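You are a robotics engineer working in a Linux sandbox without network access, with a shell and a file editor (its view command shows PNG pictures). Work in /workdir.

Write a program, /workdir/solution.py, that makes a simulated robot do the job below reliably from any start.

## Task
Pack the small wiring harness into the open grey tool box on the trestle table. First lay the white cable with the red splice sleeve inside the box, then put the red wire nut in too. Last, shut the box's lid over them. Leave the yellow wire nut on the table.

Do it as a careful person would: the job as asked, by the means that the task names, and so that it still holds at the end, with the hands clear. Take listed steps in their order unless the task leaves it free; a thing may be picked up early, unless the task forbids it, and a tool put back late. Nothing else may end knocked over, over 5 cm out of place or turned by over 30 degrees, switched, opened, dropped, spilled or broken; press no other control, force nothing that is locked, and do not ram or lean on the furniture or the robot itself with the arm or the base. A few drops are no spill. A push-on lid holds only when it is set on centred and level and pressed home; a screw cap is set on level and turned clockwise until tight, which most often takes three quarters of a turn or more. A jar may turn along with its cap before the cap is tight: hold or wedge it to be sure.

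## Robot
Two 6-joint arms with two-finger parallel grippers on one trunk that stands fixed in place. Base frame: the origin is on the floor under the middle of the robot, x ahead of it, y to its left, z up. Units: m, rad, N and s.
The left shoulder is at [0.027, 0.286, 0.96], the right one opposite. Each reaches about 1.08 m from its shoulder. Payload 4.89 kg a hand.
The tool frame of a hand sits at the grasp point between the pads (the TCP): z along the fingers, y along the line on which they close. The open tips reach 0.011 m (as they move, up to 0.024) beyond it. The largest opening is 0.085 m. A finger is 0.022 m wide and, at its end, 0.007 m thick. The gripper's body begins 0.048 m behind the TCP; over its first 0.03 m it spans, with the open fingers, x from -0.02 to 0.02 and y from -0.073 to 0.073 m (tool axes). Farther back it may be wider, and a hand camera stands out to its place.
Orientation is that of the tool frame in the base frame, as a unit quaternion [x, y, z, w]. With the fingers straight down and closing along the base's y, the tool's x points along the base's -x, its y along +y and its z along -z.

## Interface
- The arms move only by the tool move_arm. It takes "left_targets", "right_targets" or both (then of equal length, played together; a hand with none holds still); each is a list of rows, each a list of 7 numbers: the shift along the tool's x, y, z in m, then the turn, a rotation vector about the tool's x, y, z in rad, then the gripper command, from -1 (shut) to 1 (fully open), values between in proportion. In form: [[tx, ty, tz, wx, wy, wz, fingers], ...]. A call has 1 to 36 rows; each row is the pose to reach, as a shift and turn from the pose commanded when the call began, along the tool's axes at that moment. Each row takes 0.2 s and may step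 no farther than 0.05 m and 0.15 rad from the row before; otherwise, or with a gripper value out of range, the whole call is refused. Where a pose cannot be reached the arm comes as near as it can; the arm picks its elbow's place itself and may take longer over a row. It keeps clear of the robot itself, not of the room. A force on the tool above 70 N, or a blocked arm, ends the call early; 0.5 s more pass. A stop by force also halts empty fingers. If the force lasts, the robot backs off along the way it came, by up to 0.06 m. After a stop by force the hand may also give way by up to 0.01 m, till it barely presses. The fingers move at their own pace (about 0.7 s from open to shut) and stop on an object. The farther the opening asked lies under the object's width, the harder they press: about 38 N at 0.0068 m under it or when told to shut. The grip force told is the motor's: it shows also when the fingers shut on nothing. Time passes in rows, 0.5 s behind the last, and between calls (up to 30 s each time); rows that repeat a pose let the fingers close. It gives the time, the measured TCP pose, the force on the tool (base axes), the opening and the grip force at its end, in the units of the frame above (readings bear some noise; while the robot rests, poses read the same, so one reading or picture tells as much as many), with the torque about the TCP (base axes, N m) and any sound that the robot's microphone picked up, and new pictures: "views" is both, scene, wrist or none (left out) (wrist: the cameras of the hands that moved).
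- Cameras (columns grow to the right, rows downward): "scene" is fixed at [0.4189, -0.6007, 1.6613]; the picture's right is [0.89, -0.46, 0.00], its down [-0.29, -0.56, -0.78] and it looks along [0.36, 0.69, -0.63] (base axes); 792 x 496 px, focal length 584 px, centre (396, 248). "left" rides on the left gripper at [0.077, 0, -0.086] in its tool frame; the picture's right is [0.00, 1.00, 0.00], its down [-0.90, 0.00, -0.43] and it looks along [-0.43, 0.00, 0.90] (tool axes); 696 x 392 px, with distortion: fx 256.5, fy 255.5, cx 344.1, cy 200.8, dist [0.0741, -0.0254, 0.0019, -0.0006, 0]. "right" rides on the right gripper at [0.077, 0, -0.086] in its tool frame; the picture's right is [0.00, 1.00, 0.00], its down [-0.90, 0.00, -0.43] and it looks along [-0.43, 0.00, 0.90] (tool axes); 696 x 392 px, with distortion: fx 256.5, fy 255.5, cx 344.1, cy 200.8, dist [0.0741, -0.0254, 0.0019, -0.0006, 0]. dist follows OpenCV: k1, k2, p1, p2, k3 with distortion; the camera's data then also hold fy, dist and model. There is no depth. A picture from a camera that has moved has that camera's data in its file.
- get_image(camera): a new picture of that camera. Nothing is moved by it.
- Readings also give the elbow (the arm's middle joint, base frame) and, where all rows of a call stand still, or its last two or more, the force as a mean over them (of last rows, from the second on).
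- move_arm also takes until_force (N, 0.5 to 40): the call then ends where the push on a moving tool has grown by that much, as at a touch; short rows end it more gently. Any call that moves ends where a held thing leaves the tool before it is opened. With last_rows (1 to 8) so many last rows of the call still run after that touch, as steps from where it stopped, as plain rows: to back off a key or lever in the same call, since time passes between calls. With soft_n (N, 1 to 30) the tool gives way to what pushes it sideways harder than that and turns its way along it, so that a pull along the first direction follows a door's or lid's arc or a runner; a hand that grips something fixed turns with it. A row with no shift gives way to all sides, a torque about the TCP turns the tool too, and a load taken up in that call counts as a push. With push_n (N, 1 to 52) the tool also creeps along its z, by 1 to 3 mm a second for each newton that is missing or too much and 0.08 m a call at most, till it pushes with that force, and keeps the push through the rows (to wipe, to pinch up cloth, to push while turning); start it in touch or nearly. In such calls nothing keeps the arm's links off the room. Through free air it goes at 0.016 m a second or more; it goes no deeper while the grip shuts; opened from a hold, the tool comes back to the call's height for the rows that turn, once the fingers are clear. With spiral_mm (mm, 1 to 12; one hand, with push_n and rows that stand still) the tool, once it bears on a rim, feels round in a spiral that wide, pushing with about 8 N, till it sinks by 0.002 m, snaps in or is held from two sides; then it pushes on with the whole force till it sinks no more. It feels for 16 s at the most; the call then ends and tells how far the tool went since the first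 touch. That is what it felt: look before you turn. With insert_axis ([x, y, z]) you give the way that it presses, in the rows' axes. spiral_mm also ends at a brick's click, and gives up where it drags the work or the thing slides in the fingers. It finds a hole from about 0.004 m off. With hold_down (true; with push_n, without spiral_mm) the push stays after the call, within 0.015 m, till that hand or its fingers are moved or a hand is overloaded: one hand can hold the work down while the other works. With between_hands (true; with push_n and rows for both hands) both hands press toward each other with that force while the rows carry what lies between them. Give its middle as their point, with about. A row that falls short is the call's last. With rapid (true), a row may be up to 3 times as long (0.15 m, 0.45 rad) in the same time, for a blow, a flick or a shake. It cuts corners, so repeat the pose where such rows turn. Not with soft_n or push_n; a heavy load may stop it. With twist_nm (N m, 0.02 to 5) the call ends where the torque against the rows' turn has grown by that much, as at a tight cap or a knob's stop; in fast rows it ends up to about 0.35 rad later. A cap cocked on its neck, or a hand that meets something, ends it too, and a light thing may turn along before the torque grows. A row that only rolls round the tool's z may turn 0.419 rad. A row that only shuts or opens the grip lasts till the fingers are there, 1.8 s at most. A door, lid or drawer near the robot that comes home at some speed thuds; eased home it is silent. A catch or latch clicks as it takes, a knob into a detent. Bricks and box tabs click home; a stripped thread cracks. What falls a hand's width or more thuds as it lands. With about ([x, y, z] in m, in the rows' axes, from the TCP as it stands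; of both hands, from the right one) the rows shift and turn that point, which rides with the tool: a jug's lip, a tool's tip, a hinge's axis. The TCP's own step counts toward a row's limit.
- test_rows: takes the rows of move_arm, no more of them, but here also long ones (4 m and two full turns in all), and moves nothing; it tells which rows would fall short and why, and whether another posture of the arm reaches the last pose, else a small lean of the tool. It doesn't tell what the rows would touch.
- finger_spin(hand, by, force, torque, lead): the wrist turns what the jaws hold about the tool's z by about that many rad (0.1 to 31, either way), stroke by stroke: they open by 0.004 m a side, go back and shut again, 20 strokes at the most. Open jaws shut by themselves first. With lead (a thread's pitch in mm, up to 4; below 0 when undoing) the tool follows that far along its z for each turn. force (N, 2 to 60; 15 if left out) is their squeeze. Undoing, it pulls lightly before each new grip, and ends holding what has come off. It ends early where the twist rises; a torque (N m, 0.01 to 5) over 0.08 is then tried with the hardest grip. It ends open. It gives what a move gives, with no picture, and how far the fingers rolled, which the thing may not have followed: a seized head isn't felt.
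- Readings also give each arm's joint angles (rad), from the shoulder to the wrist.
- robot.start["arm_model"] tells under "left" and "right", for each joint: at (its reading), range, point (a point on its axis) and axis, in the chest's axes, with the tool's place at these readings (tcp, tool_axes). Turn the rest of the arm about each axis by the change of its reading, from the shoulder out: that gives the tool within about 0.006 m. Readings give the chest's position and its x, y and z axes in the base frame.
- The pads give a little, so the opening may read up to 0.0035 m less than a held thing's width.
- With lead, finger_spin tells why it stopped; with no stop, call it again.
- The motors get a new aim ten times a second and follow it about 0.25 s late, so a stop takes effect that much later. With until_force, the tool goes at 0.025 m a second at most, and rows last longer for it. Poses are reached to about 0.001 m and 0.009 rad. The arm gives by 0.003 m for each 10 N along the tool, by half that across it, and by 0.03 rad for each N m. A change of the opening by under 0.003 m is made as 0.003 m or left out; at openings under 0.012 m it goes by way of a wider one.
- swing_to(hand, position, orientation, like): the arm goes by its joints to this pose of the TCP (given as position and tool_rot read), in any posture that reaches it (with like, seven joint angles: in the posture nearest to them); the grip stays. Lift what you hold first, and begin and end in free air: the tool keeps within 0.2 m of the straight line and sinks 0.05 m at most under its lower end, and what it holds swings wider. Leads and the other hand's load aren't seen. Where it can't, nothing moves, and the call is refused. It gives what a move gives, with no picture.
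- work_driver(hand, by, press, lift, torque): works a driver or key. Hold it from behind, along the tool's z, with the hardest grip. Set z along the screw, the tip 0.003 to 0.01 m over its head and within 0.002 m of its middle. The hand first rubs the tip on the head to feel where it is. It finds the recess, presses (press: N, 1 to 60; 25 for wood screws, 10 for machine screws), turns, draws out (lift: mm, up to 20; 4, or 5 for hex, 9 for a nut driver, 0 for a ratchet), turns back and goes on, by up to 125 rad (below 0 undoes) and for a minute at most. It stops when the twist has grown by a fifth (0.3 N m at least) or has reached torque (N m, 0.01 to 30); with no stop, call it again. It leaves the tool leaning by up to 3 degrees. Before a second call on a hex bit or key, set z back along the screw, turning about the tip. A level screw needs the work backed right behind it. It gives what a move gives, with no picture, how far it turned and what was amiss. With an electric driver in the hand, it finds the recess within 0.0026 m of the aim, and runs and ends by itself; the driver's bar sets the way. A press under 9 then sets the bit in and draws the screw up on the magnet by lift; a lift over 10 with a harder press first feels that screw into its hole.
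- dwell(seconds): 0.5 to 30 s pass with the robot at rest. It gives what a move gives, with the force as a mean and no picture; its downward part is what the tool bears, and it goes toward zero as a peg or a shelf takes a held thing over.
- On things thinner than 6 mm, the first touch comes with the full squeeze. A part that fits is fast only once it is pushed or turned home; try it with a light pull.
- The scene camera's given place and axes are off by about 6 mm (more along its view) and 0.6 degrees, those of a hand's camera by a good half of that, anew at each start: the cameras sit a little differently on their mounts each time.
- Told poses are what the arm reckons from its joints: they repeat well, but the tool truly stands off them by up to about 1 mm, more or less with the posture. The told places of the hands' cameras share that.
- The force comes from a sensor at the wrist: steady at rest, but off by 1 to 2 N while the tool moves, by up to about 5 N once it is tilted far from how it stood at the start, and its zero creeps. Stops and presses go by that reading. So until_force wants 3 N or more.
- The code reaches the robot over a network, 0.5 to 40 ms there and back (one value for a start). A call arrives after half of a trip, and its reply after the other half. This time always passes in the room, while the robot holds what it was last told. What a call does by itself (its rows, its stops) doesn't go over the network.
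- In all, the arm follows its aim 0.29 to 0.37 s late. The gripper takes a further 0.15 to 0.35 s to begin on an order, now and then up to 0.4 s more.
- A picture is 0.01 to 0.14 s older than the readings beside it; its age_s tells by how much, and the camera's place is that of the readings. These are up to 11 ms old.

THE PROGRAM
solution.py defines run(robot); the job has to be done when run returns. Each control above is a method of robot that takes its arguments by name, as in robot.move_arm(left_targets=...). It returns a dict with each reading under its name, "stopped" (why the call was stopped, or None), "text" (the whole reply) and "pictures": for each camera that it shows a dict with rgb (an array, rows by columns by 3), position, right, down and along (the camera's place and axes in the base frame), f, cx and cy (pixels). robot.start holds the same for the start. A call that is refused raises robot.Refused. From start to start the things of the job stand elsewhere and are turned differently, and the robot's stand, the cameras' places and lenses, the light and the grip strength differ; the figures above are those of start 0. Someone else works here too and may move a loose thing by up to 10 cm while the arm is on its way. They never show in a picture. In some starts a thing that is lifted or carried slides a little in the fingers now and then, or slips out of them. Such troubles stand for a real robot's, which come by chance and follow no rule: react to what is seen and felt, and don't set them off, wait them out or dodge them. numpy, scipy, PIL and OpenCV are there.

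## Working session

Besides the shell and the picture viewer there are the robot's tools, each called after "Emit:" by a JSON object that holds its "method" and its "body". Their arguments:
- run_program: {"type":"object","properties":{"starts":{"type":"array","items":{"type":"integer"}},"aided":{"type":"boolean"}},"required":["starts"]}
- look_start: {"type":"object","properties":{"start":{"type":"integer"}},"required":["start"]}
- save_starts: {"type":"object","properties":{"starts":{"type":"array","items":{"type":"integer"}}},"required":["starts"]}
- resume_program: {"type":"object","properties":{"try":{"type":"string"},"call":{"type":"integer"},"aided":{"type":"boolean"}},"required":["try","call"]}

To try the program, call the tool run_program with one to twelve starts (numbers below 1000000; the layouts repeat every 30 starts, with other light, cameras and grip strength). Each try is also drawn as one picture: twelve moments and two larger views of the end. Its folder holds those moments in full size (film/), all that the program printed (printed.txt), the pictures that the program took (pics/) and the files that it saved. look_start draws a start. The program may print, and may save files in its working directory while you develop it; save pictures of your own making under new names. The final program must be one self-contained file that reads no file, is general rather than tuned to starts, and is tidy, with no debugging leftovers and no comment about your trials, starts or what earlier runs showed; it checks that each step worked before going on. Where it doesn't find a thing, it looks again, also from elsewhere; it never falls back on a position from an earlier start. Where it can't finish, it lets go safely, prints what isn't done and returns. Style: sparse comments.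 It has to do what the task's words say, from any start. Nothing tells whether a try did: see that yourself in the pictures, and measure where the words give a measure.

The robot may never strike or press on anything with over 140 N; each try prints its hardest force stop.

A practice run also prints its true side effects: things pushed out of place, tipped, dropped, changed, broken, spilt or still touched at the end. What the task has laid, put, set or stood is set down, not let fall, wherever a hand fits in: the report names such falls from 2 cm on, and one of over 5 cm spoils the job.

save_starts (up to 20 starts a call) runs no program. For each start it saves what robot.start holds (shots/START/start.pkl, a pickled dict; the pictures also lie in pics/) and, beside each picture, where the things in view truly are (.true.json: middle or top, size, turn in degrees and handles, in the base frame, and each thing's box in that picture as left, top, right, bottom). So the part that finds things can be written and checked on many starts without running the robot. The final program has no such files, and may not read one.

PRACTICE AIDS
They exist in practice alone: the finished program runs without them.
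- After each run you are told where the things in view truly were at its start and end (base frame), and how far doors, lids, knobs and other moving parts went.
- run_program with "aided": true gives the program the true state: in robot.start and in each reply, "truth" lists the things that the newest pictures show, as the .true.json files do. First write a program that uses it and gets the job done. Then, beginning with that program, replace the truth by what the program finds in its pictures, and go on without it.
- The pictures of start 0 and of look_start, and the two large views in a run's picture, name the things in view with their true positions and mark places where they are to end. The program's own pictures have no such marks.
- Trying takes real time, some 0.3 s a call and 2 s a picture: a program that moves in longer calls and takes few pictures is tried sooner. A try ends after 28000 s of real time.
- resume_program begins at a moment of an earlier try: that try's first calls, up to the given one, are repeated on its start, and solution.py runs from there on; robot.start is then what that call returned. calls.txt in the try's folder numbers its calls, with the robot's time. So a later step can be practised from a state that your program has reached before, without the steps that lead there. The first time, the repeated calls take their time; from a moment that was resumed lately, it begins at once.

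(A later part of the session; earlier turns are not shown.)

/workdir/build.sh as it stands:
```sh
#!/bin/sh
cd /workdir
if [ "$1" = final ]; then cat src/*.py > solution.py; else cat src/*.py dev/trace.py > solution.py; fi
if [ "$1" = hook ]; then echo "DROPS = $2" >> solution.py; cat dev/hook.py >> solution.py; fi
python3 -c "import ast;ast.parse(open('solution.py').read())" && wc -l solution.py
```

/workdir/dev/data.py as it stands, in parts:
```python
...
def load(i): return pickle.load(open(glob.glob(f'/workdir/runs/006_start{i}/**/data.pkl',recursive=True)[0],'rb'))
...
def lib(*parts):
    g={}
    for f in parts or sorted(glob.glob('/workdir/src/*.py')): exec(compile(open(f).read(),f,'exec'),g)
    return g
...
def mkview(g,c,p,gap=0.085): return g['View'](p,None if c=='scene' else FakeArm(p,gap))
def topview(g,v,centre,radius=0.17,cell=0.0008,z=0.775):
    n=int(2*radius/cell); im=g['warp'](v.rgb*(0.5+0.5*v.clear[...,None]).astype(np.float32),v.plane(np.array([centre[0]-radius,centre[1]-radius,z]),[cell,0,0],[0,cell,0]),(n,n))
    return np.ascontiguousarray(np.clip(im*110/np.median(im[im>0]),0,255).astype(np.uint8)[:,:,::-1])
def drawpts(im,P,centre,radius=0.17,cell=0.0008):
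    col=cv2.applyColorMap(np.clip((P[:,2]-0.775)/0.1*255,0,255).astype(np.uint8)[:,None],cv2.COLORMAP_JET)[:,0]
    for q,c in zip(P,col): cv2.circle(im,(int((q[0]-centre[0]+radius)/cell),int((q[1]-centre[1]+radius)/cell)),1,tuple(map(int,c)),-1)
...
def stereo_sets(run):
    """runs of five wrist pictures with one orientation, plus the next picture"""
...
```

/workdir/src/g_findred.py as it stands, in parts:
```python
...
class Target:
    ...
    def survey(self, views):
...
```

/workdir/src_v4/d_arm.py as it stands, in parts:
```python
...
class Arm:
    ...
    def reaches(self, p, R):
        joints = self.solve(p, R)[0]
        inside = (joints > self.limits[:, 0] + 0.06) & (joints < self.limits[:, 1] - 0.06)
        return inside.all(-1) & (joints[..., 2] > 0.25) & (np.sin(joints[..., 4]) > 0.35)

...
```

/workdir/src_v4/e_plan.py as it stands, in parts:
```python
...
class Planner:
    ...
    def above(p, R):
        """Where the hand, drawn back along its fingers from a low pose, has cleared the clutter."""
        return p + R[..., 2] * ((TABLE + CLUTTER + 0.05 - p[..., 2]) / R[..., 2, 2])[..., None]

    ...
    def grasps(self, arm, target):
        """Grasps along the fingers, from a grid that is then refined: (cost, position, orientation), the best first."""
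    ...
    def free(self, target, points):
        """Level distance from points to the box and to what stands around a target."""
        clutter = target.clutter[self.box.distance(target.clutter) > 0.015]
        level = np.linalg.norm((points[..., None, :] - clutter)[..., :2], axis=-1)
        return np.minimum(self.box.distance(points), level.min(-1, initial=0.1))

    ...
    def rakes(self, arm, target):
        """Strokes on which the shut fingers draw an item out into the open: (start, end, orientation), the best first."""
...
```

```bash
cd /workdir && cp -r src src_v5 && ./build.sh final && awk 'length>125' solution.py | wc -l && md5sum solution.py && grep -c "open(" solution.py
```

```text
1310 solution.py
0
888984258b2c08b3ab391e22f782efec  solution.py
0
```

Emit:
{"method": "run_program", "body": {"starts": [278,279,280,282,283,284,285,286], "aided": false}}

```text
start 278: the program ran to its end; ended at 213 s after 84 calls; force stops 0; side effects: none; picture: runs/035_start278/film.png
truly, at the start (base frame, m): sleeved cable splice middle [0.664, 0.354, 0.78], turned -54.0 degrees; tool box middle [0.736, -0.089, 0.836], turned 99.0 degrees; wire nut middle [0.889, 0.26, 0.788], turned -123.0 degrees; tool box lid middle [0.564, -0.117, 0.992], turned to 105.0 degrees (shut 0.0, open 105.0)
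truly, at the end (base frame, m): sleeved cable splice middle [0.714, -0.065, 0.784], turned -96.0 degrees; tool box middle [0.736, -0.089, 0.836], turned 99.0 degrees; wire nut middle [0.703, 0.055, 0.792], turned -82.0 degrees; tool box lid middle [0.737, -0.089, 0.942], turned to -0.0 degrees (shut 0.0, open 105.0)
truly, parts that move: tool box lid turns from 0 (shut) to 105 (open) degrees: 105 at the start, -0 to 105 on the way, -0 at the end; screw gun chuck turns from 0 (shut) to 360 (open) degrees: -0 at the start, -0 to -0 on the way, -0 at the end; screw gun direction switch slides from 0 (shut) to 8 (open) mm: 0 at the start, 0 to 0 on the way, 0 at the end; screw gun trigger slides from 0 (shut) to 8 (open) mm: -0 at the start, -0 to -0 on the way, -0 at the end; third cleat screw slides from 0 (shut) to 16 (open) mm: -0 at the start, -0 to -0 on the way, -0 at the end; table charger switch turns from 0 (shut) to 52 (open) degrees: -0 at the start, -0 to -0 on the way, -0 at the end; second cleat screw slides from 0 (shut) to 10 (open) mm: 0 at the start, 0 to 0 on the way, 0 at the end; first cleat screw slides from 0 (shut) to 10 (open) mm: 0 at the start, 0 to 0 on the way, 0 at the end

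start 279: the program ran to its end; ended at 268 s after 112 calls; force stops 0; side effects: none; picture: runs/035_start279/film.png
truly, at the start (base frame, m): sleeved cable splice middle [0.724, 0.197, 0.78], turned -93.0 degrees; tool box middle [0.708, -0.14, 0.836], turned 91.0 degrees; wire nut middle [0.835, 0.197, 0.788], turned 173.0 degrees; tool box lid middle [0.533, -0.145, 0.992], turned to 105.0 degrees (shut 0.0, open 105.0)
truly, at the end (base frame, m): sleeved cable splice middle [0.693, -0.092, 0.784], turned -88.0 degrees; tool box middle [0.708, -0.14, 0.836], turned 92.0 degrees; wire nut middle [0.671, -0.223, 0.786], turned 160.0 degrees; tool box lid middle [0.709, -0.14, 0.942], turned to -0.0 degrees (shut 0.0, open 105.0)
truly, parts that move: tool box lid turns from 0 (shut) to 105 (open) degrees: 105 at the start, -0 to 105 on the way, -0 at the end; screw gun chuck turns from 0 (shut) to 360 (open) degrees: -0 at the start, -0 to -0 on the way, -0 at the end; screw gun direction switch slides from 0 (shut) to 8 (open) mm: 0 at the start, 0 to 0 on the way, 0 at the end; screw gun trigger slides from 0 (shut) to 8 (open) mm: -0 at the start, -0 to -0 on the way, -0 at the end; pack five release button turns from 0 (shut) to 12 (open) degrees: -0 at the start, -0 to -0 on the way, -0 at the end; third cleat screw slides from 0 (shut) to 16 (open) mm: -0 at the start, -0 to -0 on the way, -0 at the end; second cleat screw slides from 0 (shut) to 10 (open) mm: 0 at the start, 0 to 0 on the way, 0 at the end; first cleat screw slides from 0 (shut) to 10 (open) mm: 0 at the start, 0 to 0 on the way, 0 at the end

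start 280: the program ran to its end; ended at 256 s after 104 calls; force stops 0; side effects: none; picture: runs/035_start280/film.png
truly, at the start (base frame, m): sleeved cable splice middle [0.683, 0.442, 0.78], turned 26.0 degrees; tool box middle [0.69, -0.1, 0.836], turned -90.0 degrees; wire nut middle [0.823, 0.177, 0.788], turned -147.0 degrees; tool box lid middle [0.865, -0.1, 0.992], turned to 105.0 degrees (shut 0.0, open 105.0)
truly, at the end (base frame, m): sleeved cable splice middle [0.689, -0.049, 0.784], turned -59.0 degrees; tool box middle [0.69, -0.1, 0.836], turned -90.0 degrees; wire nut middle [0.689, -0.148, 0.792], turned -131.0 degrees; tool box lid middle [0.689, -0.1, 0.942], turned to -0.0 degrees (shut 0.0, open 105.0)
truly, parts that move: tool box lid turns from 0 (shut) to 105 (open) degrees: 105 at the start, -0 to 105 on the way, -0 at the end; screw gun chuck turns from 0 (shut) to 360 (open) degrees: -0 at the start, -0 to -0 on the way, -0 at the end; second cleat screw slides from 0 (shut) to 10 (open) mm: 0 at the start, 0 to 0 on the way, 0 at the end; third cleat screw slides from 0 (shut) to 16 (open) mm: -0 at the start, -0 to -0 on the way, -0 at the end; first cleat screw slides from 0 (shut) to 10 (open) mm: 0 at the start, 0 to 0 on the way, 0 at the end; pack six release button turns from 0 (shut) to 12 (open) degrees: -0 at the start, -0 to -0 on the way, -0 at the end; table charger switch turns from 0 (shut) to 52 (open) degrees: -0 at the start, -0 to -0 on the way, -0 at the end; screw gun direction switch slides from 0 (shut) to 8 (open) mm: 0 at the start, 0 to 0 on the way, 0 at the end

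start 282: the program ran to its end; ended at 222 s after 85 calls; force stops 0; side effects: none; picture: runs/035_start282/film.png
truly, at the start (base frame, m): sleeved cable splice middle [0.748, 0.293, 0.78], turned -68.0 degrees; tool box middle [0.69, -0.15, 0.836], turned -90.0 degrees; wire nut middle [0.968, 0.183, 0.788], turned 112.0 degrees; tool box lid middle [0.865, -0.15, 0.992], turned to 105.0 degrees (shut 0.0, open 105.0)
truly, at the end (base frame, m): sleeved cable splice middle [0.69, -0.101, 0.784], turned -105.0 degrees; tool box middle [0.689, -0.15, 0.836], turned -90.0 degrees; wire nut middle [0.691, -0.227, 0.792], turned 81.0 degrees; tool box lid middle [0.688, -0.15, 0.942], turned to -0.0 degrees (shut 0.0, open 105.0)
truly, parts that move: tool box lid turns from 0 (shut) to 105 (open) degrees: 105 at the start, -0 to 105 on the way, -0 at the end; screw gun chuck turns from 0 (shut) to 360 (open) degrees: -0 at the start, -0 to -0 on the way, -0 at the end; screw gun direction switch slides from 0 (shut) to 8 (open) mm: 0 at the start, 0 to 0 on the way, 0 at the end; screw gun trigger slides from 0 (shut) to 8 (open) mm: -0 at the start, -0 to -0 on the way, -0 at the end; second cleat screw slides from 0 (shut) to 10 (open) mm: 0 at the start, 0 to 0 on the way, 0 at the end; third cleat screw slides from 0 (shut) to 16 (open) mm: -0 at the start, -0 to -0 on the way, -0 at the end; pack five release button turns from 0 (shut) to 12 (open) degrees: -0 at the start, -0 to -0 on the way, -0 at the end; first cleat screw slides from 0 (shut) to 10 (open) mm: 0 at the start, 0 to 0 on the way, 0 at the end

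start 283: the program ran to its end; ended at 212 s after 83 calls; force stops 0; side effects: none; picture: runs/035_start283/film.png
truly, at the start (base frame, m): sleeved cable splice middle [0.735, 0.283, 0.78], turned -110.0 degrees; tool box middle [0.706, -0.188, 0.836], turned 86.0 degrees; wire nut middle [0.879, 0.079, 0.788], turned 116.0 degrees; tool box lid middle [0.532, -0.176, 0.992], turned to 105.0 degrees (shut 0.0, open 105.0)
truly, at the end (base frame, m): sleeved cable splice middle [0.673, -0.164, 0.784], turned -79.0 degrees; tool box middle [0.706, -0.188, 0.836], turned 86.0 degrees; wire nut middle [0.726, -0.09, 0.792], turned 34.0 degrees; tool box lid middle [0.707, -0.188, 0.942], turned to -0.0 degrees (shut 0.0, open 105.0)
truly, parts that move: tool box lid turns from 0 (shut) to 105 (open) degrees: 105 at the start, -0 to 105 on the way, -0 at the end; screw gun chuck turns from 0 (shut) to 360 (open) degrees: -0 at the start, -0 to -0 on the way, -0 at the end; screw gun direction switch slides from 0 (shut) to 8 (open) mm: 0 at the start, 0 to 0 on the way, 0 at the end; screw gun trigger slides from 0 (shut) to 8 (open) mm: -0 at the start, -0 to -0 on the way, -0 at the end; second cleat screw slides from 0 (shut) to 10 (open) mm: 0 at the start, 0 to 0 on the way, 0 at the end; third cleat screw slides from 0 (shut) to 16 (open) mm: -0 at the start, -0 to -0 on the way, -0 at the end; first cleat screw slides from 0 (shut) to 10 (open) mm: 0 at the start, 0 to 0 on the way, 0 at the end; table charger switch turns from 0 (shut) to 52 (open) degrees: -0 at the start, -0 to -0 on the way, -0 at the end

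start 284: the program ran to its end; ended at 212 s after 85 calls; force stops 0; side effects: none; picture: runs/035_start284/film.png
truly, at the start (base frame, m): sleeved cable splice middle [0.782, 0.384, 0.78], turned 161.0 degrees; tool box middle [0.717, -0.06, 0.836], turned 82.0 degrees; wire nut middle [0.886, 0.254, 0.788], turned 3.0 degrees; tool box lid middle [0.544, -0.035, 0.992], turned to 105.0 degrees (shut 0.0, open 105.0)
truly, at the end (base frame, m): sleeved cable splice middle [0.694, 0.015, 0.784], turned -80.0 degrees; tool box middle [0.717, -0.06, 0.836], turned 82.0 degrees; wire nut middle [0.729, 0.036, 0.792], turned -134.0 degrees; tool box lid middle [0.719, -0.06, 0.942], turned to -0.0 degrees (shut 0.0, open 105.0)
truly, parts that move: tool box lid turns from 0 (shut) to 105 (open) degrees: 105 at the start, -0 to 105 on the way, -0 at the end; screw gun chuck turns from 0 (shut) to 360 (open) degrees: -0 at the start, -0 to -0 on the way, -0 at the end; third cleat screw slides from 0 (shut) to 16 (open) mm: -0 at the start, -0 to -0 on the way, -0 at the end; first cleat screw slides from 0 (shut) to 10 (open) mm: 0 at the start, 0 to 0 on the way, 0 at the end; second cleat screw slides from 0 (shut) to 10 (open) mm: 0 at the start, 0 to 0 on the way, 0 at the end; screw gun direction switch slides from 0 (shut) to 8 (open) mm: 0 at the start, 0 to 0 on the way, 0 at the end; screw gun trigger slides from 0 (shut) to 8 (open) mm: -0 at the start, -0 to -0 on the way, -0 at the end; pack five release button turns from 0 (shut) to 12 (open) degrees: -0 at the start, -0 to -0 on the way, -0 at the end

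start 285: the program ran to its end; ended at 372 s after 158 calls; force stops 0; side effects: none; picture: runs/035_start285/film.png
truly, at the start (base frame, m): sleeved cable splice middle [0.754, 0.307, 0.78], turned -92.0 degrees; tool box middle [0.74, -0.2, 0.836], turned -90.0 degrees; wire nut middle [1.008, 0.127, 0.788], turned 148.0 degrees; tool box lid middle [0.915, -0.2, 0.992], turned to 105.0 degrees (shut 0.0, open 105.0)
truly, at the end (base frame, m): sleeved cable splice middle [0.739, -0.124, 0.784], turned -119.0 degrees; tool box middle [0.74, -0.2, 0.836], turned -90.0 degrees; wire nut middle [0.768, -0.222, 0.792], turned 145.0 degrees; tool box lid middle [0.739, -0.2, 0.942], turned to -0.0 degrees (shut 0.0, open 105.0)
truly, parts that move: tool box lid turns from 0 (shut) to 105 (open) degrees: 105 at the start, -0 to 105 on the way, -0 at the end; screw gun chuck turns from 0 (shut) to 360 (open) degrees: -0 at the start, -0 to -0 on the way, -0 at the end; second cleat screw slides from 0 (shut) to 10 (open) mm: 0 at the start, 0 to 0 on the way, 0 at the end; third cleat screw slides from 0 (shut) to 16 (open) mm: -0 at the start, -0 to -0 on the way, -0 at the end; screw gun direction switch slides from 0 (shut) to 8 (open) mm: 0 at the start, 0 to 0 on the way, 0 at the end; screw gun trigger slides from 0 (shut) to 8 (open) mm: -0 at the start, -0 to -0 on the way, -0 at the end; first cleat screw slides from 0 (shut) to 10 (open) mm: 0 at the start, 0 to 0 on the way, 0 at the end; pack five release button turns from 0 (shut) to 12 (open) degrees: -0 at the start, -0 to -0 on the way, -0 at the end

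start 286: the program ran to its end; ended at 643 s after 282 calls; force stops 0; side effects: none; picture: runs/035_start286/film.png
truly, at the start (base frame, m): sleeved cable splice middle [0.679, 0.226, 0.78], turned 143.0 degrees; tool box middle [0.69, -0.1, 0.836], turned -90.0 degrees; wire nut middle [0.952, 0.205, 0.788], turned -23.0 degrees; tool box lid middle [0.865, -0.1, 0.992], turned to 105.0 degrees (shut 0.0, open 105.0)
truly, at the end (base frame, m): sleeved cable splice middle [0.69, -0.043, 0.784], turned 121.0 degrees; tool box middle [0.69, -0.1, 0.837], turned -90.0 degrees; wire nut middle [1.056, 0.184, 0.782], turned -104.0 degrees; tool box lid middle [0.865, -0.1, 0.992], turned to 105.0 degrees (shut 0.0, open 105.0)
truly, parts that move: tool box lid turns from 0 (shut) to 105 (open) degrees: 105 at the start, 105 to 105 on the way, 105 at the end; screw gun chuck turns from 0 (shut) to 360 (open) degrees: -0 at the start, -0 to -0 on the way, -0 at the end; screw gun direction switch slides from 0 (shut) to 8 (open) mm: 0 at the start, 0 to 0 on the way, 0 at the end; screw gun trigger slides from 0 (shut) to 8 (open) mm: -0 at the start, -0 to -0 on the way, -0 at the end; pack five release button turns from 0 (shut) to 12 (open) degrees: -0 at the start, -0 to -0 on the way, -0 at the end; third cleat screw slides from 0 (shut) to 16 (open) mm: -0 at the start, -0 to -0 on the way, -0 at the end; second cleat screw slides from 0 (shut) to 10 (open) mm: 0 at the start, 0 to 0 on the way, 0 at the end; first cleat screw slides from 0 (shut) to 10 (open) mm: 0 at the start, 0 to 0 on the way, 0 at the end
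Not done: put the red wire nut in, shut the lid (the red wire nut could not be picked up)
```

View /workdir/runs/035_start286/film.png

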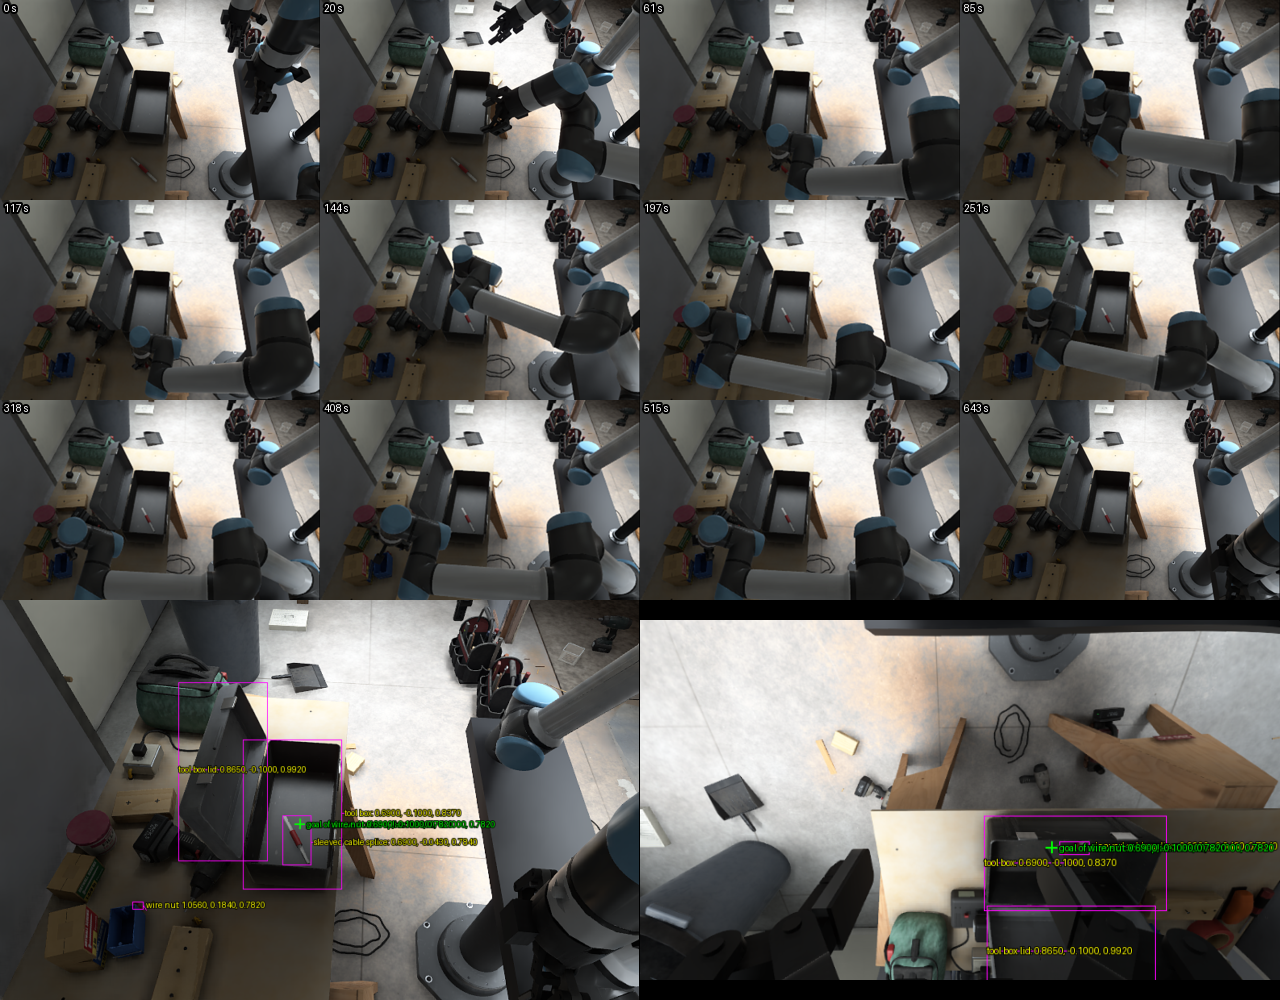

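```bash
cd /workdir && cat dev/show.py; echo ----; cat dev/ss.py; echo ---; cat dev/montage.py; ls runs/035_start286/pics/*.png | xargs -n1 basename | tr '\n' ' '; sed -n 52,110p runs/035_start286/calls.txt | tr '\n' ';'
```

```text
from data import *
run=sys.argv[1]; P={n:p for n,c,p in pics(run)}
if len(sys.argv)==2: print([(n,c[0]) for n,c,p in pics(run)]); print([S[0][0] for S in stereo_sets(run)]); sys.exit()
ims=[]
for k in map(int,sys.argv[2:]):
    im=cv2.resize(bgr(P[k]),(696,392)); im=cv2.convertScaleAbs(im,alpha=min(2.5,120/np.median(im))); cv2.putText(im,str(k),(5,20),0,0.7,(0,255,0),2); ims.append(im)
if len(ims)%2: ims.append(0*im)
cv2.imwrite('/workdir/view/a.png',np.vstack([np.hstack(ims[i:i+2]) for i in range(0,len(ims),2)]))
----
from data import *
ims=[]
for a in sys.argv[1:]:
    run,k=a.split(':'); S=[S for S in stereo_sets(run) if S[0][0]==int(k)][0]
    for n,c,p in (S[0],S[-1]):
        im=cv2.resize(bgr(p),(696,392)); im=cv2.convertScaleAbs(im,alpha=min(2.5,120/np.median(im))); cv2.putText(im,f'{run} {n}',(5,20),0,0.6,(0,255,0),2); ims.append(im)
cv2.imwrite('/workdir/view/a.png',np.vstack([np.hstack(ims[i:i+2]) for i in range(0,len(ims),2)]))
---
import sys, cv2, numpy as np
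def montage(files, out, cols=2, scale=1.0, labels=None):
    ims=[cv2.imread(f) if isinstance(f,str) else f for f in files]
    ims=[cv2.resize(i,None,fx=scale,fy=scale,interpolation=cv2.INTER_AREA if scale<1 else cv2.INTER_CUBIC) for i in ims]
    h=max(i.shape[0] for i in ims); w=max(i.shape[1] for i in ims)
    rows=(len(ims)+cols-1)//cols
    M=np.zeros((rows*h,cols*w,3),np.uint8)
    for k,i in enumerate(ims):
        r,c=divmod(k,cols); M[r*h:r*h+i.shape[0],c*w:c*w+i.shape[1]]=i
        if labels: cv2.putText(M,str(labels[k]),(c*w+4,r*h+16),0,0.55,(0,255,255),2)
    cv2.imwrite(out,M)
if __name__=='__main__':
    montage(sys.argv[4:],sys.argv[1],int(sys.argv[2]),float(sys.argv[3]))
000_left.png 000_right.png 000_scene.png 002_left.png 005_right.png 008_left.png 011_right.png 012_scene.png 016_left.png 018_left.png 021_left.png 023_left.png 025_left.png 028_left.png 032_left.png 035_left.png 045_left.png 047_left.png 049_left.png 052_left.png 054_left.png 056_left.png 059_left.png 064_left.png 067_left.png 075_left.png 076_scene.png 083_left.png 086_left.png 088_left.png 090_left.png 092_left.png 094_left.png 098_left.png 102_left.png 106_left.png 115_left.png 117_left.png 119_left.png 122_left.png 124_left.png 126_left.png 130_left.png 134_left.png 137_left.png 143_left.png 145_left.png 147_left.png 149_left.png 151_left.png 155_left.png 159_left.png 161_left.png 163_left.png 165_left.png 167_left.png 171_left.png 175_left.png 177_left.png 179_left.png 181_left.png 183_left.png 187_left.png 190_left.png 192_left.png 195_left.png 197_left.png 199_left.png 202_left.png 206_left.png 208_left.png 210_left.png 212_left.png 214_left.png 218_left.png 221_left.png 223_left.png 225_left.png 227_left.png 229_left.png 233_left.png 237_left.png 239_left.png 241_left.png 243_left.png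 245_left.png 248_left.png 252_left.png 254_left.png 256_left.png 258_left.png 260_left.png 263_left.png 267_left.png 269_left.png 271_left.png 273_left.png 275_left.png 278_left.png 282_left.png 284_left.png 286_left.png 288_left.png 290_left.png 293_left.png 297_left.png 299_left.png 301_left.png 303_left.png 305_left.png 308_left.png 312_left.png 314_left.png 316_left.png 318_left.png 320_left.png 323_left.png 52 114.5 s move_arm;53 114.6 s get_image;54 117.4 s move_arm;55 118.3 s move_arm;56 120.8 s move_arm;57 123.5 s move_arm;58 127.3 s move_arm;59 127.4 s get_image;60 127.4 s get_image;61 135.6 s move_arm;62 138.1 s move_arm;63 140.4 s move_arm;64 143.5 s move_arm;65 143.5 s get_image;66 152.0 s move_arm;67 152.0 s get_image;68 153.8 s move_arm;69 153.8 s get_image;70 155.5 s move_arm;71 155.6 s get_image;72 157.3 s move_arm;73 157.3 s get_image;74 159.1 s move_arm;75 159.1 s get_image;76 164.2 s move_arm;77 168.9 s move_arm;78 168.9 s get_image;79 176.1 s move_arm;80 181.6 s move_arm;81 181.6 s get_image;82 184.1 s move_arm;83 186.4 s move_arm;84 186.4 s get_image;85 189.0 s move_arm;86 189.9 s move_arm;87 191.2 s move_arm;88 193.7 s move_arm;89 196.2 s move_arm;90 197.1 s move_arm;91 203.4 s move_arm;92 203.4 s get_image;93 206.0 s move_arm;94 206.0 s get_image;95 207.0 s move_arm;96 207.0 s get_image;97 208.7 s move_arm;98 208.8 s get_image;99 210.5 s move_arm;100 210.5 s get_image;101 212.3 s move_arm;102 212.3 s get_image;103 217.6 s move_arm;104 222.5 s move_arm;105 222.5 s get_image;106 231.5 s move_arm;107 237.3 s move_arm;108 237.3 s get_image;109 239.8 s move_arm;110 242.3 s move_arm;
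```

```bash
cd /workdir && python3 dev/show.py 035_start286 86 106 115 134 137 143 159 171; sed -n 110,135p runs/035_start286/calls.txt | tr '\n' ';'
```

```text
110 242.3 s move_arm;111 242.4 s get_image;112 245.0 s move_arm;113 247.3 s move_arm;114 250.7 s move_arm;115 256.4 s move_arm;116 256.5 s get_image;117 258.2 s move_arm;118 258.2 s get_image;119 260.0 s move_arm;120 260.0 s get_image;121 261.8 s move_arm;122 261.8 s get_image;123 263.5 s move_arm;124 263.6 s get_image;125 268.2 s move_arm;126 272.7 s move_arm;127 272.8 s get_image;128 284.8 s move_arm;129 289.3 s move_arm;130 289.3 s get_image;131 291.1 s move_arm;132 291.1 s get_image;133 292.8 s move_arm;134 292.9 s get_image;135 294.6 s move_arm;
```

View /workdir/view/a.png

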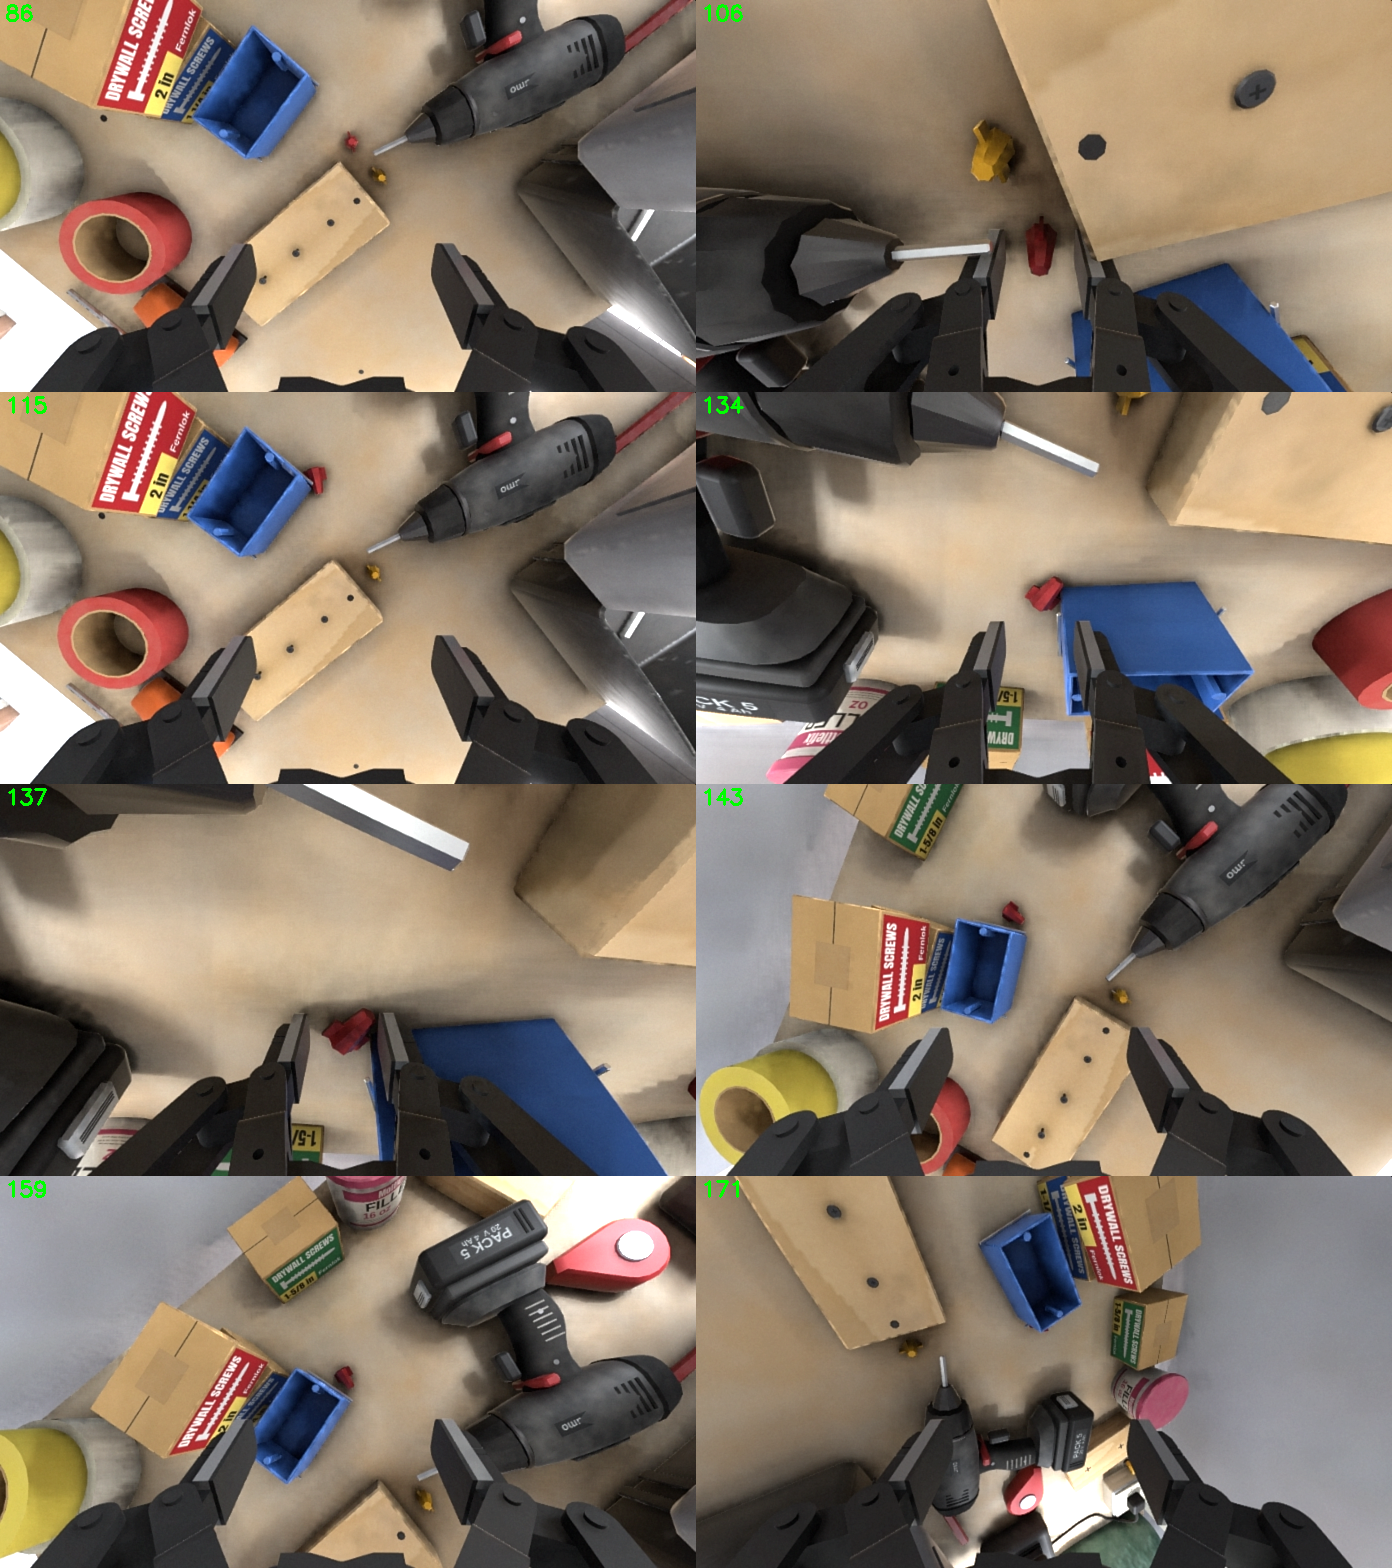

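```bash
cd /workdir && cat dev/cases.py | head -60; echo ...; cat dev/t_rake.py | head -50; echo ...; cat dev/sets.py | head -40; echo; cat dev/t_mc.py
```

```text
from t_hold import *
def case(g,run,k):
    for n,box,t in targets(g,run):
        if n==k:
            class Rb: start=pickle.load(open(f'/workdir/shots/{int(run.split("start")[1])%30}/start.pkl','rb'))
            pl=g['Planner'](); pl.box=box
            return pl,[g['Arm'](Rb,n) for n in ('left','right')],t
...
from data import *
import time
g=lib(); np.set_printoptions(precision=3,suppress=True,linewidth=220)
class Rb: start=pickle.load(open('/workdir/shots/7/start.pkl','rb'))
arm=g['Arm'](Rb,'left'); pl=g['Planner'](); pl.box=box=g['Box'](0.69,-0.15,-np.pi/2)
class T: pass
for item in (g['Cable'],g['Nut']):
  for x,y,a in ((-.206,0,90),(-.21,0,87),(-.218,0,86),(-.226,0.01,88),(-.25,0,80),(-.16,0,90),(-.185,0,90),(-.1,.075,0),(-.18,.08,0)):
    t=T(); t.item=item; t.centre=box.world([x,y,0.007]); t.bearing=box.pose[2]+np.radians(a); t.axis=g['heading'](t.bearing); t.ground=.775+0.004*box.holds(t.centre); t.clutter=np.zeros((0,3))
    t0=time.time(); r=pl.rakes(arm,t)
    print(x,y,a,len(r),round(time.time()-t0,1),*((box.local(r[0][0]+0.024*r[0][2][:,2]),r[0][2][:,2]@box.axes,r[0][2][:,1]@box.axes) if r else ()))
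...
from data import *
import os
def all_sets(g,name='wire nut'):
    """(label, views, place)"""
    out=[]
    for i in STARTS:
        d=load(i); out.append((str(i),[(c,p) for t,c,p in d['pics'] if t==name],np.array(d['truth'][name]['centre'])))
    if name=='wire nut':
        for run in ('009_start111','009_start110','009_start101','009_start106','009_start114','009_start97','009_start93','009_start104'):
            lay=int(run.split('start')[1]); T={}
            for c in ('scene','left','right'):
                for t in json.load(open(f'/workdir/shots/{lay%30}/pics/000_{c}.true.json'))['things']: T.setdefault(t['name'],t)
            c=np.array(T[name]['centre'])
            S=[s for s in stereo_sets(run) if np.linalg.norm(np.array(s[0][2]['position'][:2])-c[:2])<0.07]
            if S: out.append((str(lay),[(cam,p) for n,cam,p in S[0]],c))
    return out

from data import *
import time
from fake import Fake
g=lib(); np.set_printoptions(precision=2,suppress=True,linewidth=200)
seed=int(sys.argv[1]); rng=np.random.default_rng(seed); U=rng.uniform
R=Fake(1)
def mk(n):
    try: return g['Arm'](R,n)
    except TypeError: return g['Arm'](R,n,[])
def layout():
    k=rng.random()
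    if k<0.75:
        b=[U(0.66,0.755),U(-0.36,-0.04),(90 if k<0.6 else -90)+U(-11,11)]
        c=[U(0.62,0.8),min(b[1]+U(0.31,0.56),0.5)]; n=[U(0.82,1.05),min(b[1]+U(0.27,0.67),0.45)]
    else:
        b=[U(0.84,0.92),U(-0.08,0.08),(0 if k<0.9 else 180)+U(-11,11)]
        c=[U(0.38,0.5),b[1]+U(-0.08,0.17)]; n=[U(0.48,0.72),b[1]+U(0.17,0.34)]
    if rng.random()<0.25: c=list(np.array(c)+0.1*g['heading'](U(0,6.3))[:2])
    return b,c+[U(0,180)],n+[0]
bad=0
for i in range(int(sys.argv[2])):
    b,c,n=layout(); P=g['Planner'](); P.box=g['Box'](b[0],b[1],np.radians(b[2]))
    if P.box.distance(np.array([[*c[:2],0.79]]))[0]<0.09 or P.box.distance(np.array([[*n[:2],0.79]]))[0]<0.06: continue
    arms=[mk('left'),mk('right')]; s=''; taken=np.zeros((0,3)); ok=True
    for q,item in ((c,g['Cable']),(n,g['Nut'])):
        t=g['Target'].__new__(g['Target']); t.item=item; t.centre=np.r_[q[:2],0.782]; t.ground=0.775; t.axis=g['heading'](np.radians(q[2])); t.clutter=np.zeros((0,3))
        if not any(P.viewpoints(a,t.centre,g['hand_balls'](0.085)) for a in arms): s+='| NOVIEW '; ok=False
        for arm in arms:
            H=P.handling(arm,t,taken)
            if H: break
        if not H: s+=f'| {item.name} NONE grasps {[len(P.grasps(a,t)) for a in arms]}'; ok=False; continue
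        p,Rr=H[1]; hand=H[2]; S=[q[1:] for q in P.seats(arm,t,(p,Rr),hand,taken)]
        room=1000*P.room(arm,S[0][0][None],S[0][1][None],hand,taken)[0]
        s+=f'| {arm.name[0]} c{H[0]*1000:.0f} room {room:.0f} '
        arm.p,arm.R=P.above(p,Rr),Rr
        if not any(P.route(arm,(P.above(*q[:2]),q[1]),hand) for q in S[:3]): s+='NOROUTE '; ok=False
        taken=item.line(S[0][2],S[0][3])+[0,0,0.015]
    L=[len(P.lid_sweeps(a)) for a in arms]; s+=f'| lid {L}'; ok&=sum(L)>0
    print('ok ' if ok else 'BAD',np.array(b),np.array(c),np.array(n[:2]),s,flush=True)
```

Emit:
{"method": "save_starts", "body": {"starts": [286]}}

```text
shots/286: start.pkl, pics/000_scene.true.json, pics/000_right.true.json, pics/000_left.true.json
```

```bash
cd /workdir && cat dev/t_hold.py | head -30; cat > dev/t_286.py <<'EOF'
from data import *
g=lib(); np.set_printoptions(precision=3,suppress=True,linewidth=220)
class Rb: start=pickle.load(open('/workdir/shots/286/start.pkl','rb'))
arm=g['Arm'](Rb,'left'); pl=g['Planner'](); pl.box=box=g['Box'](0.69,-0.1,-np.pi/2)
print('base',arm.base,arm.upper,arm.fore,arm.length,arm.link,arm.offset); print(arm.limits)
ims=[]
for S in stereo_sets('035_start286'):
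    if S[0][0] not in (86,115,143,159): continue
    V=[mkview(g,c,p) for _,c,p in S]
    guess={86:[.952,.205,.782],115:[1.03,.19,.782]}.get(S[0][0],[1.056,.184,.782])
    seen=[s for s in (g['best_near'](g['Nut'],v,box,np.array(guess),0.04) for v in V) if s]
    t=g['Target'](g['Nut'],[s.patch for s in seen],box); t.survey(V[:5])
    G=pl.grasps(arm,t); K=pl.rakes(arm,t)
    print(S[0][0],t.centre,'standing',t.standing,'bearing',np.degrees(t.bearing).round(),'grasps',len(G),G and (round(G[0][0]*1000,1),G[0][2][:,2],G[0][2][:,1]),'rakes',len(K), K and K[0])
    ways=g['heading'](t.bearing+np.radians(np.arange(0,360,45)))
    print('  free',pl.free(t,t.centre),'gains',pl.free(t,t.centre+0.05*ways)-pl.free(t,t.centre),np.degrees(t.bearing)+np.arange(0,360,45))
    im=topview(g,V[0],t.centre); drawpts(im,t.clutter[:len(t.clutter)//3],t.centre); ims.append(im)
cv2.imwrite('/workdir/view/a.png',np.vstack([np.hstack(ims[:2]),np.hstack(ims[2:])]))
# reach: least lean outward needed at a distance
for x in (0.95,1.0,1.03,1.056,1.08,1.1,1.12,1.15,1.18):
    out=[]
    for lean in np.arange(0,80,2.):
        z=np.array([np.sin(np.radians(lean)),0,-np.cos(np.radians(lean))]); R=g['frame'](z,[0,0,1.]) if lean else g['frame'](z,[1,0,0.])
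        p=np.array([x,0.184,0.80])
        if arm.reaches(p,R) and arm.reaches(pl.above(p,R),R): out.append(lean)
    print(x,out[:1],out[-1:])
EOF
cd dev && python3 t_286.py
```

```text
from data import *
import re,time,os
np.set_printoptions(precision=3,suppress=True,linewidth=220)
old=lib(*sorted(glob.glob('/workdir/src_v2/*.py'))); new=lib()
def targets(g,run):
    l=[l for l in open(f'/workdir/runs/{run}/log.txt') if 'find_box' in l][0]
    m=re.search(r'\) \[(.*?)\] (\S+)',l); box=g['Box'](*map(float,m.group(1).split()),np.radians(float(m.group(2))))
    for S in stereo_sets(run):
        V=[mkview(g,c,p) for n,c,p in S]
        for item in (g['Nut'],):
            s=sorted(g['sightings'](item,V[0],box),key=lambda s:np.linalg.norm(s.patch.middle-[344,180]))
            if not s or np.linalg.norm(s[0].patch.middle-[344,180])>70: continue
            M=list(filter(None,[g['best_near'](item,v,box,s[0].place,0.025) for v in V]))
            if len(M)<4: continue
            t=g['Target'](item,[m.patch for m in M],box)
            if t.miss>0.004 or abs(t.ground-0.775)>0.01: continue
            t.survey(V[:5]); yield S[0][0],box,t
if __name__=='__main__':
  for run in sys.argv[1:]:
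    class Rb: start=pickle.load(open(f'/workdir/shots/{int(run.split("start")[1])%30}/start.pkl','rb'))
    for k,(n,box,t) in enumerate(targets(new,run)):
        if k>2: break
        out=f'{run} {n} {t.centre[:2]} {"S" if t.standing else "L"}'
        for g in (old,new):
            pl=g['Planner'](); pl.box=box; t0=time.time(); hs=[]
            for name in ('left','right'):
                if all(h.cost>0.025 for h in hs): hs+=filter(None,[pl.handling(g['Arm'](Rb,name),t,(box.floor(),np.zeros((0,3))))])
            if not hs: out+=' | none'; continue
            h=min(hs,key=lambda h:h.cost); p,R=h.grasp; w=(np.r_[t.centre[:2],t.ground+min(t.height/2,.01)]-p)@R
            room=pl.room(h.arm,p[None],R[None],g['hand_balls'](0.036),t.clutter)[0]
base [0.06 0.42 0.96] 0.42504765389248816 0.3920790319799808 0.24208867999999975 0.09999269 0.13400567999999996
[[-2.967  2.967]
 [-1.658  1.955]
 [ 0.035  2.862]
 [-1.152  4.765]
 [-2.967  2.967]
 [-3.054  3.054]]
86 [0.953 0.205 0.781] standing True bearing 156.0 grasps 754 (np.float64(11.2), array([ 0.09 , -0.062, -0.994]), array([ 0.364,  0.931, -0.025])) rakes 0 []
  free 0.025381272349047763 gains [-0.023 -0.025 -0.017  0.015 -0.002 -0.01   0.003 -0.024] [156.309 201.309 246.309 291.309 336.309 381.309 426.309 471.309]
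143 [1.058 0.184 0.782] standing False bearing 166.0 grasps 0 [] rakes 0 []
  free 0.0204130373005191 gains [-0.007  0.019  0.039  0.048  0.026 -0.007 -0.012 -0.015] [166.012 211.012 256.012 301.012 346.012 391.012 436.012 481.012]
159 [1.059 0.183 0.782] standing False bearing 167.0 grasps 0 [] rakes 0 []
  free 0.01960296521189979 gains [-0.012  0.022  0.045  0.048  0.026 -0.006 -0.011 -0.016] [167.111 212.111 257.111 302.111 347.111 392.111 437.111 482.111]Traceback (most recent call last):
  File "/workdir/dev/t_286.py", line 18, in <module>
    cv2.imwrite('/workdir/view/a.png',np.vstack([np.hstack(ims[:2]),np.hstack(ims[2:])]))
                                      ~~~~~~~~~^^^^^^^^^^^^^^^^^^^^^^^^^^^^^^^^^^^^^^^^^
    return _nx.concatenate(arrs, 0, dtype=dtype, casting=casting)
           ~~~~~~~~~~~~~~~^^^^^^^^^^^^^^^^^^^^^^^^^^^^^^^^^^^^^^^
ValueError: all the input array dimensions except for the concatenation axis must match exactly, but along dimension 1, the array at index 0 has size 850 and the array at index 1 has size 425
```

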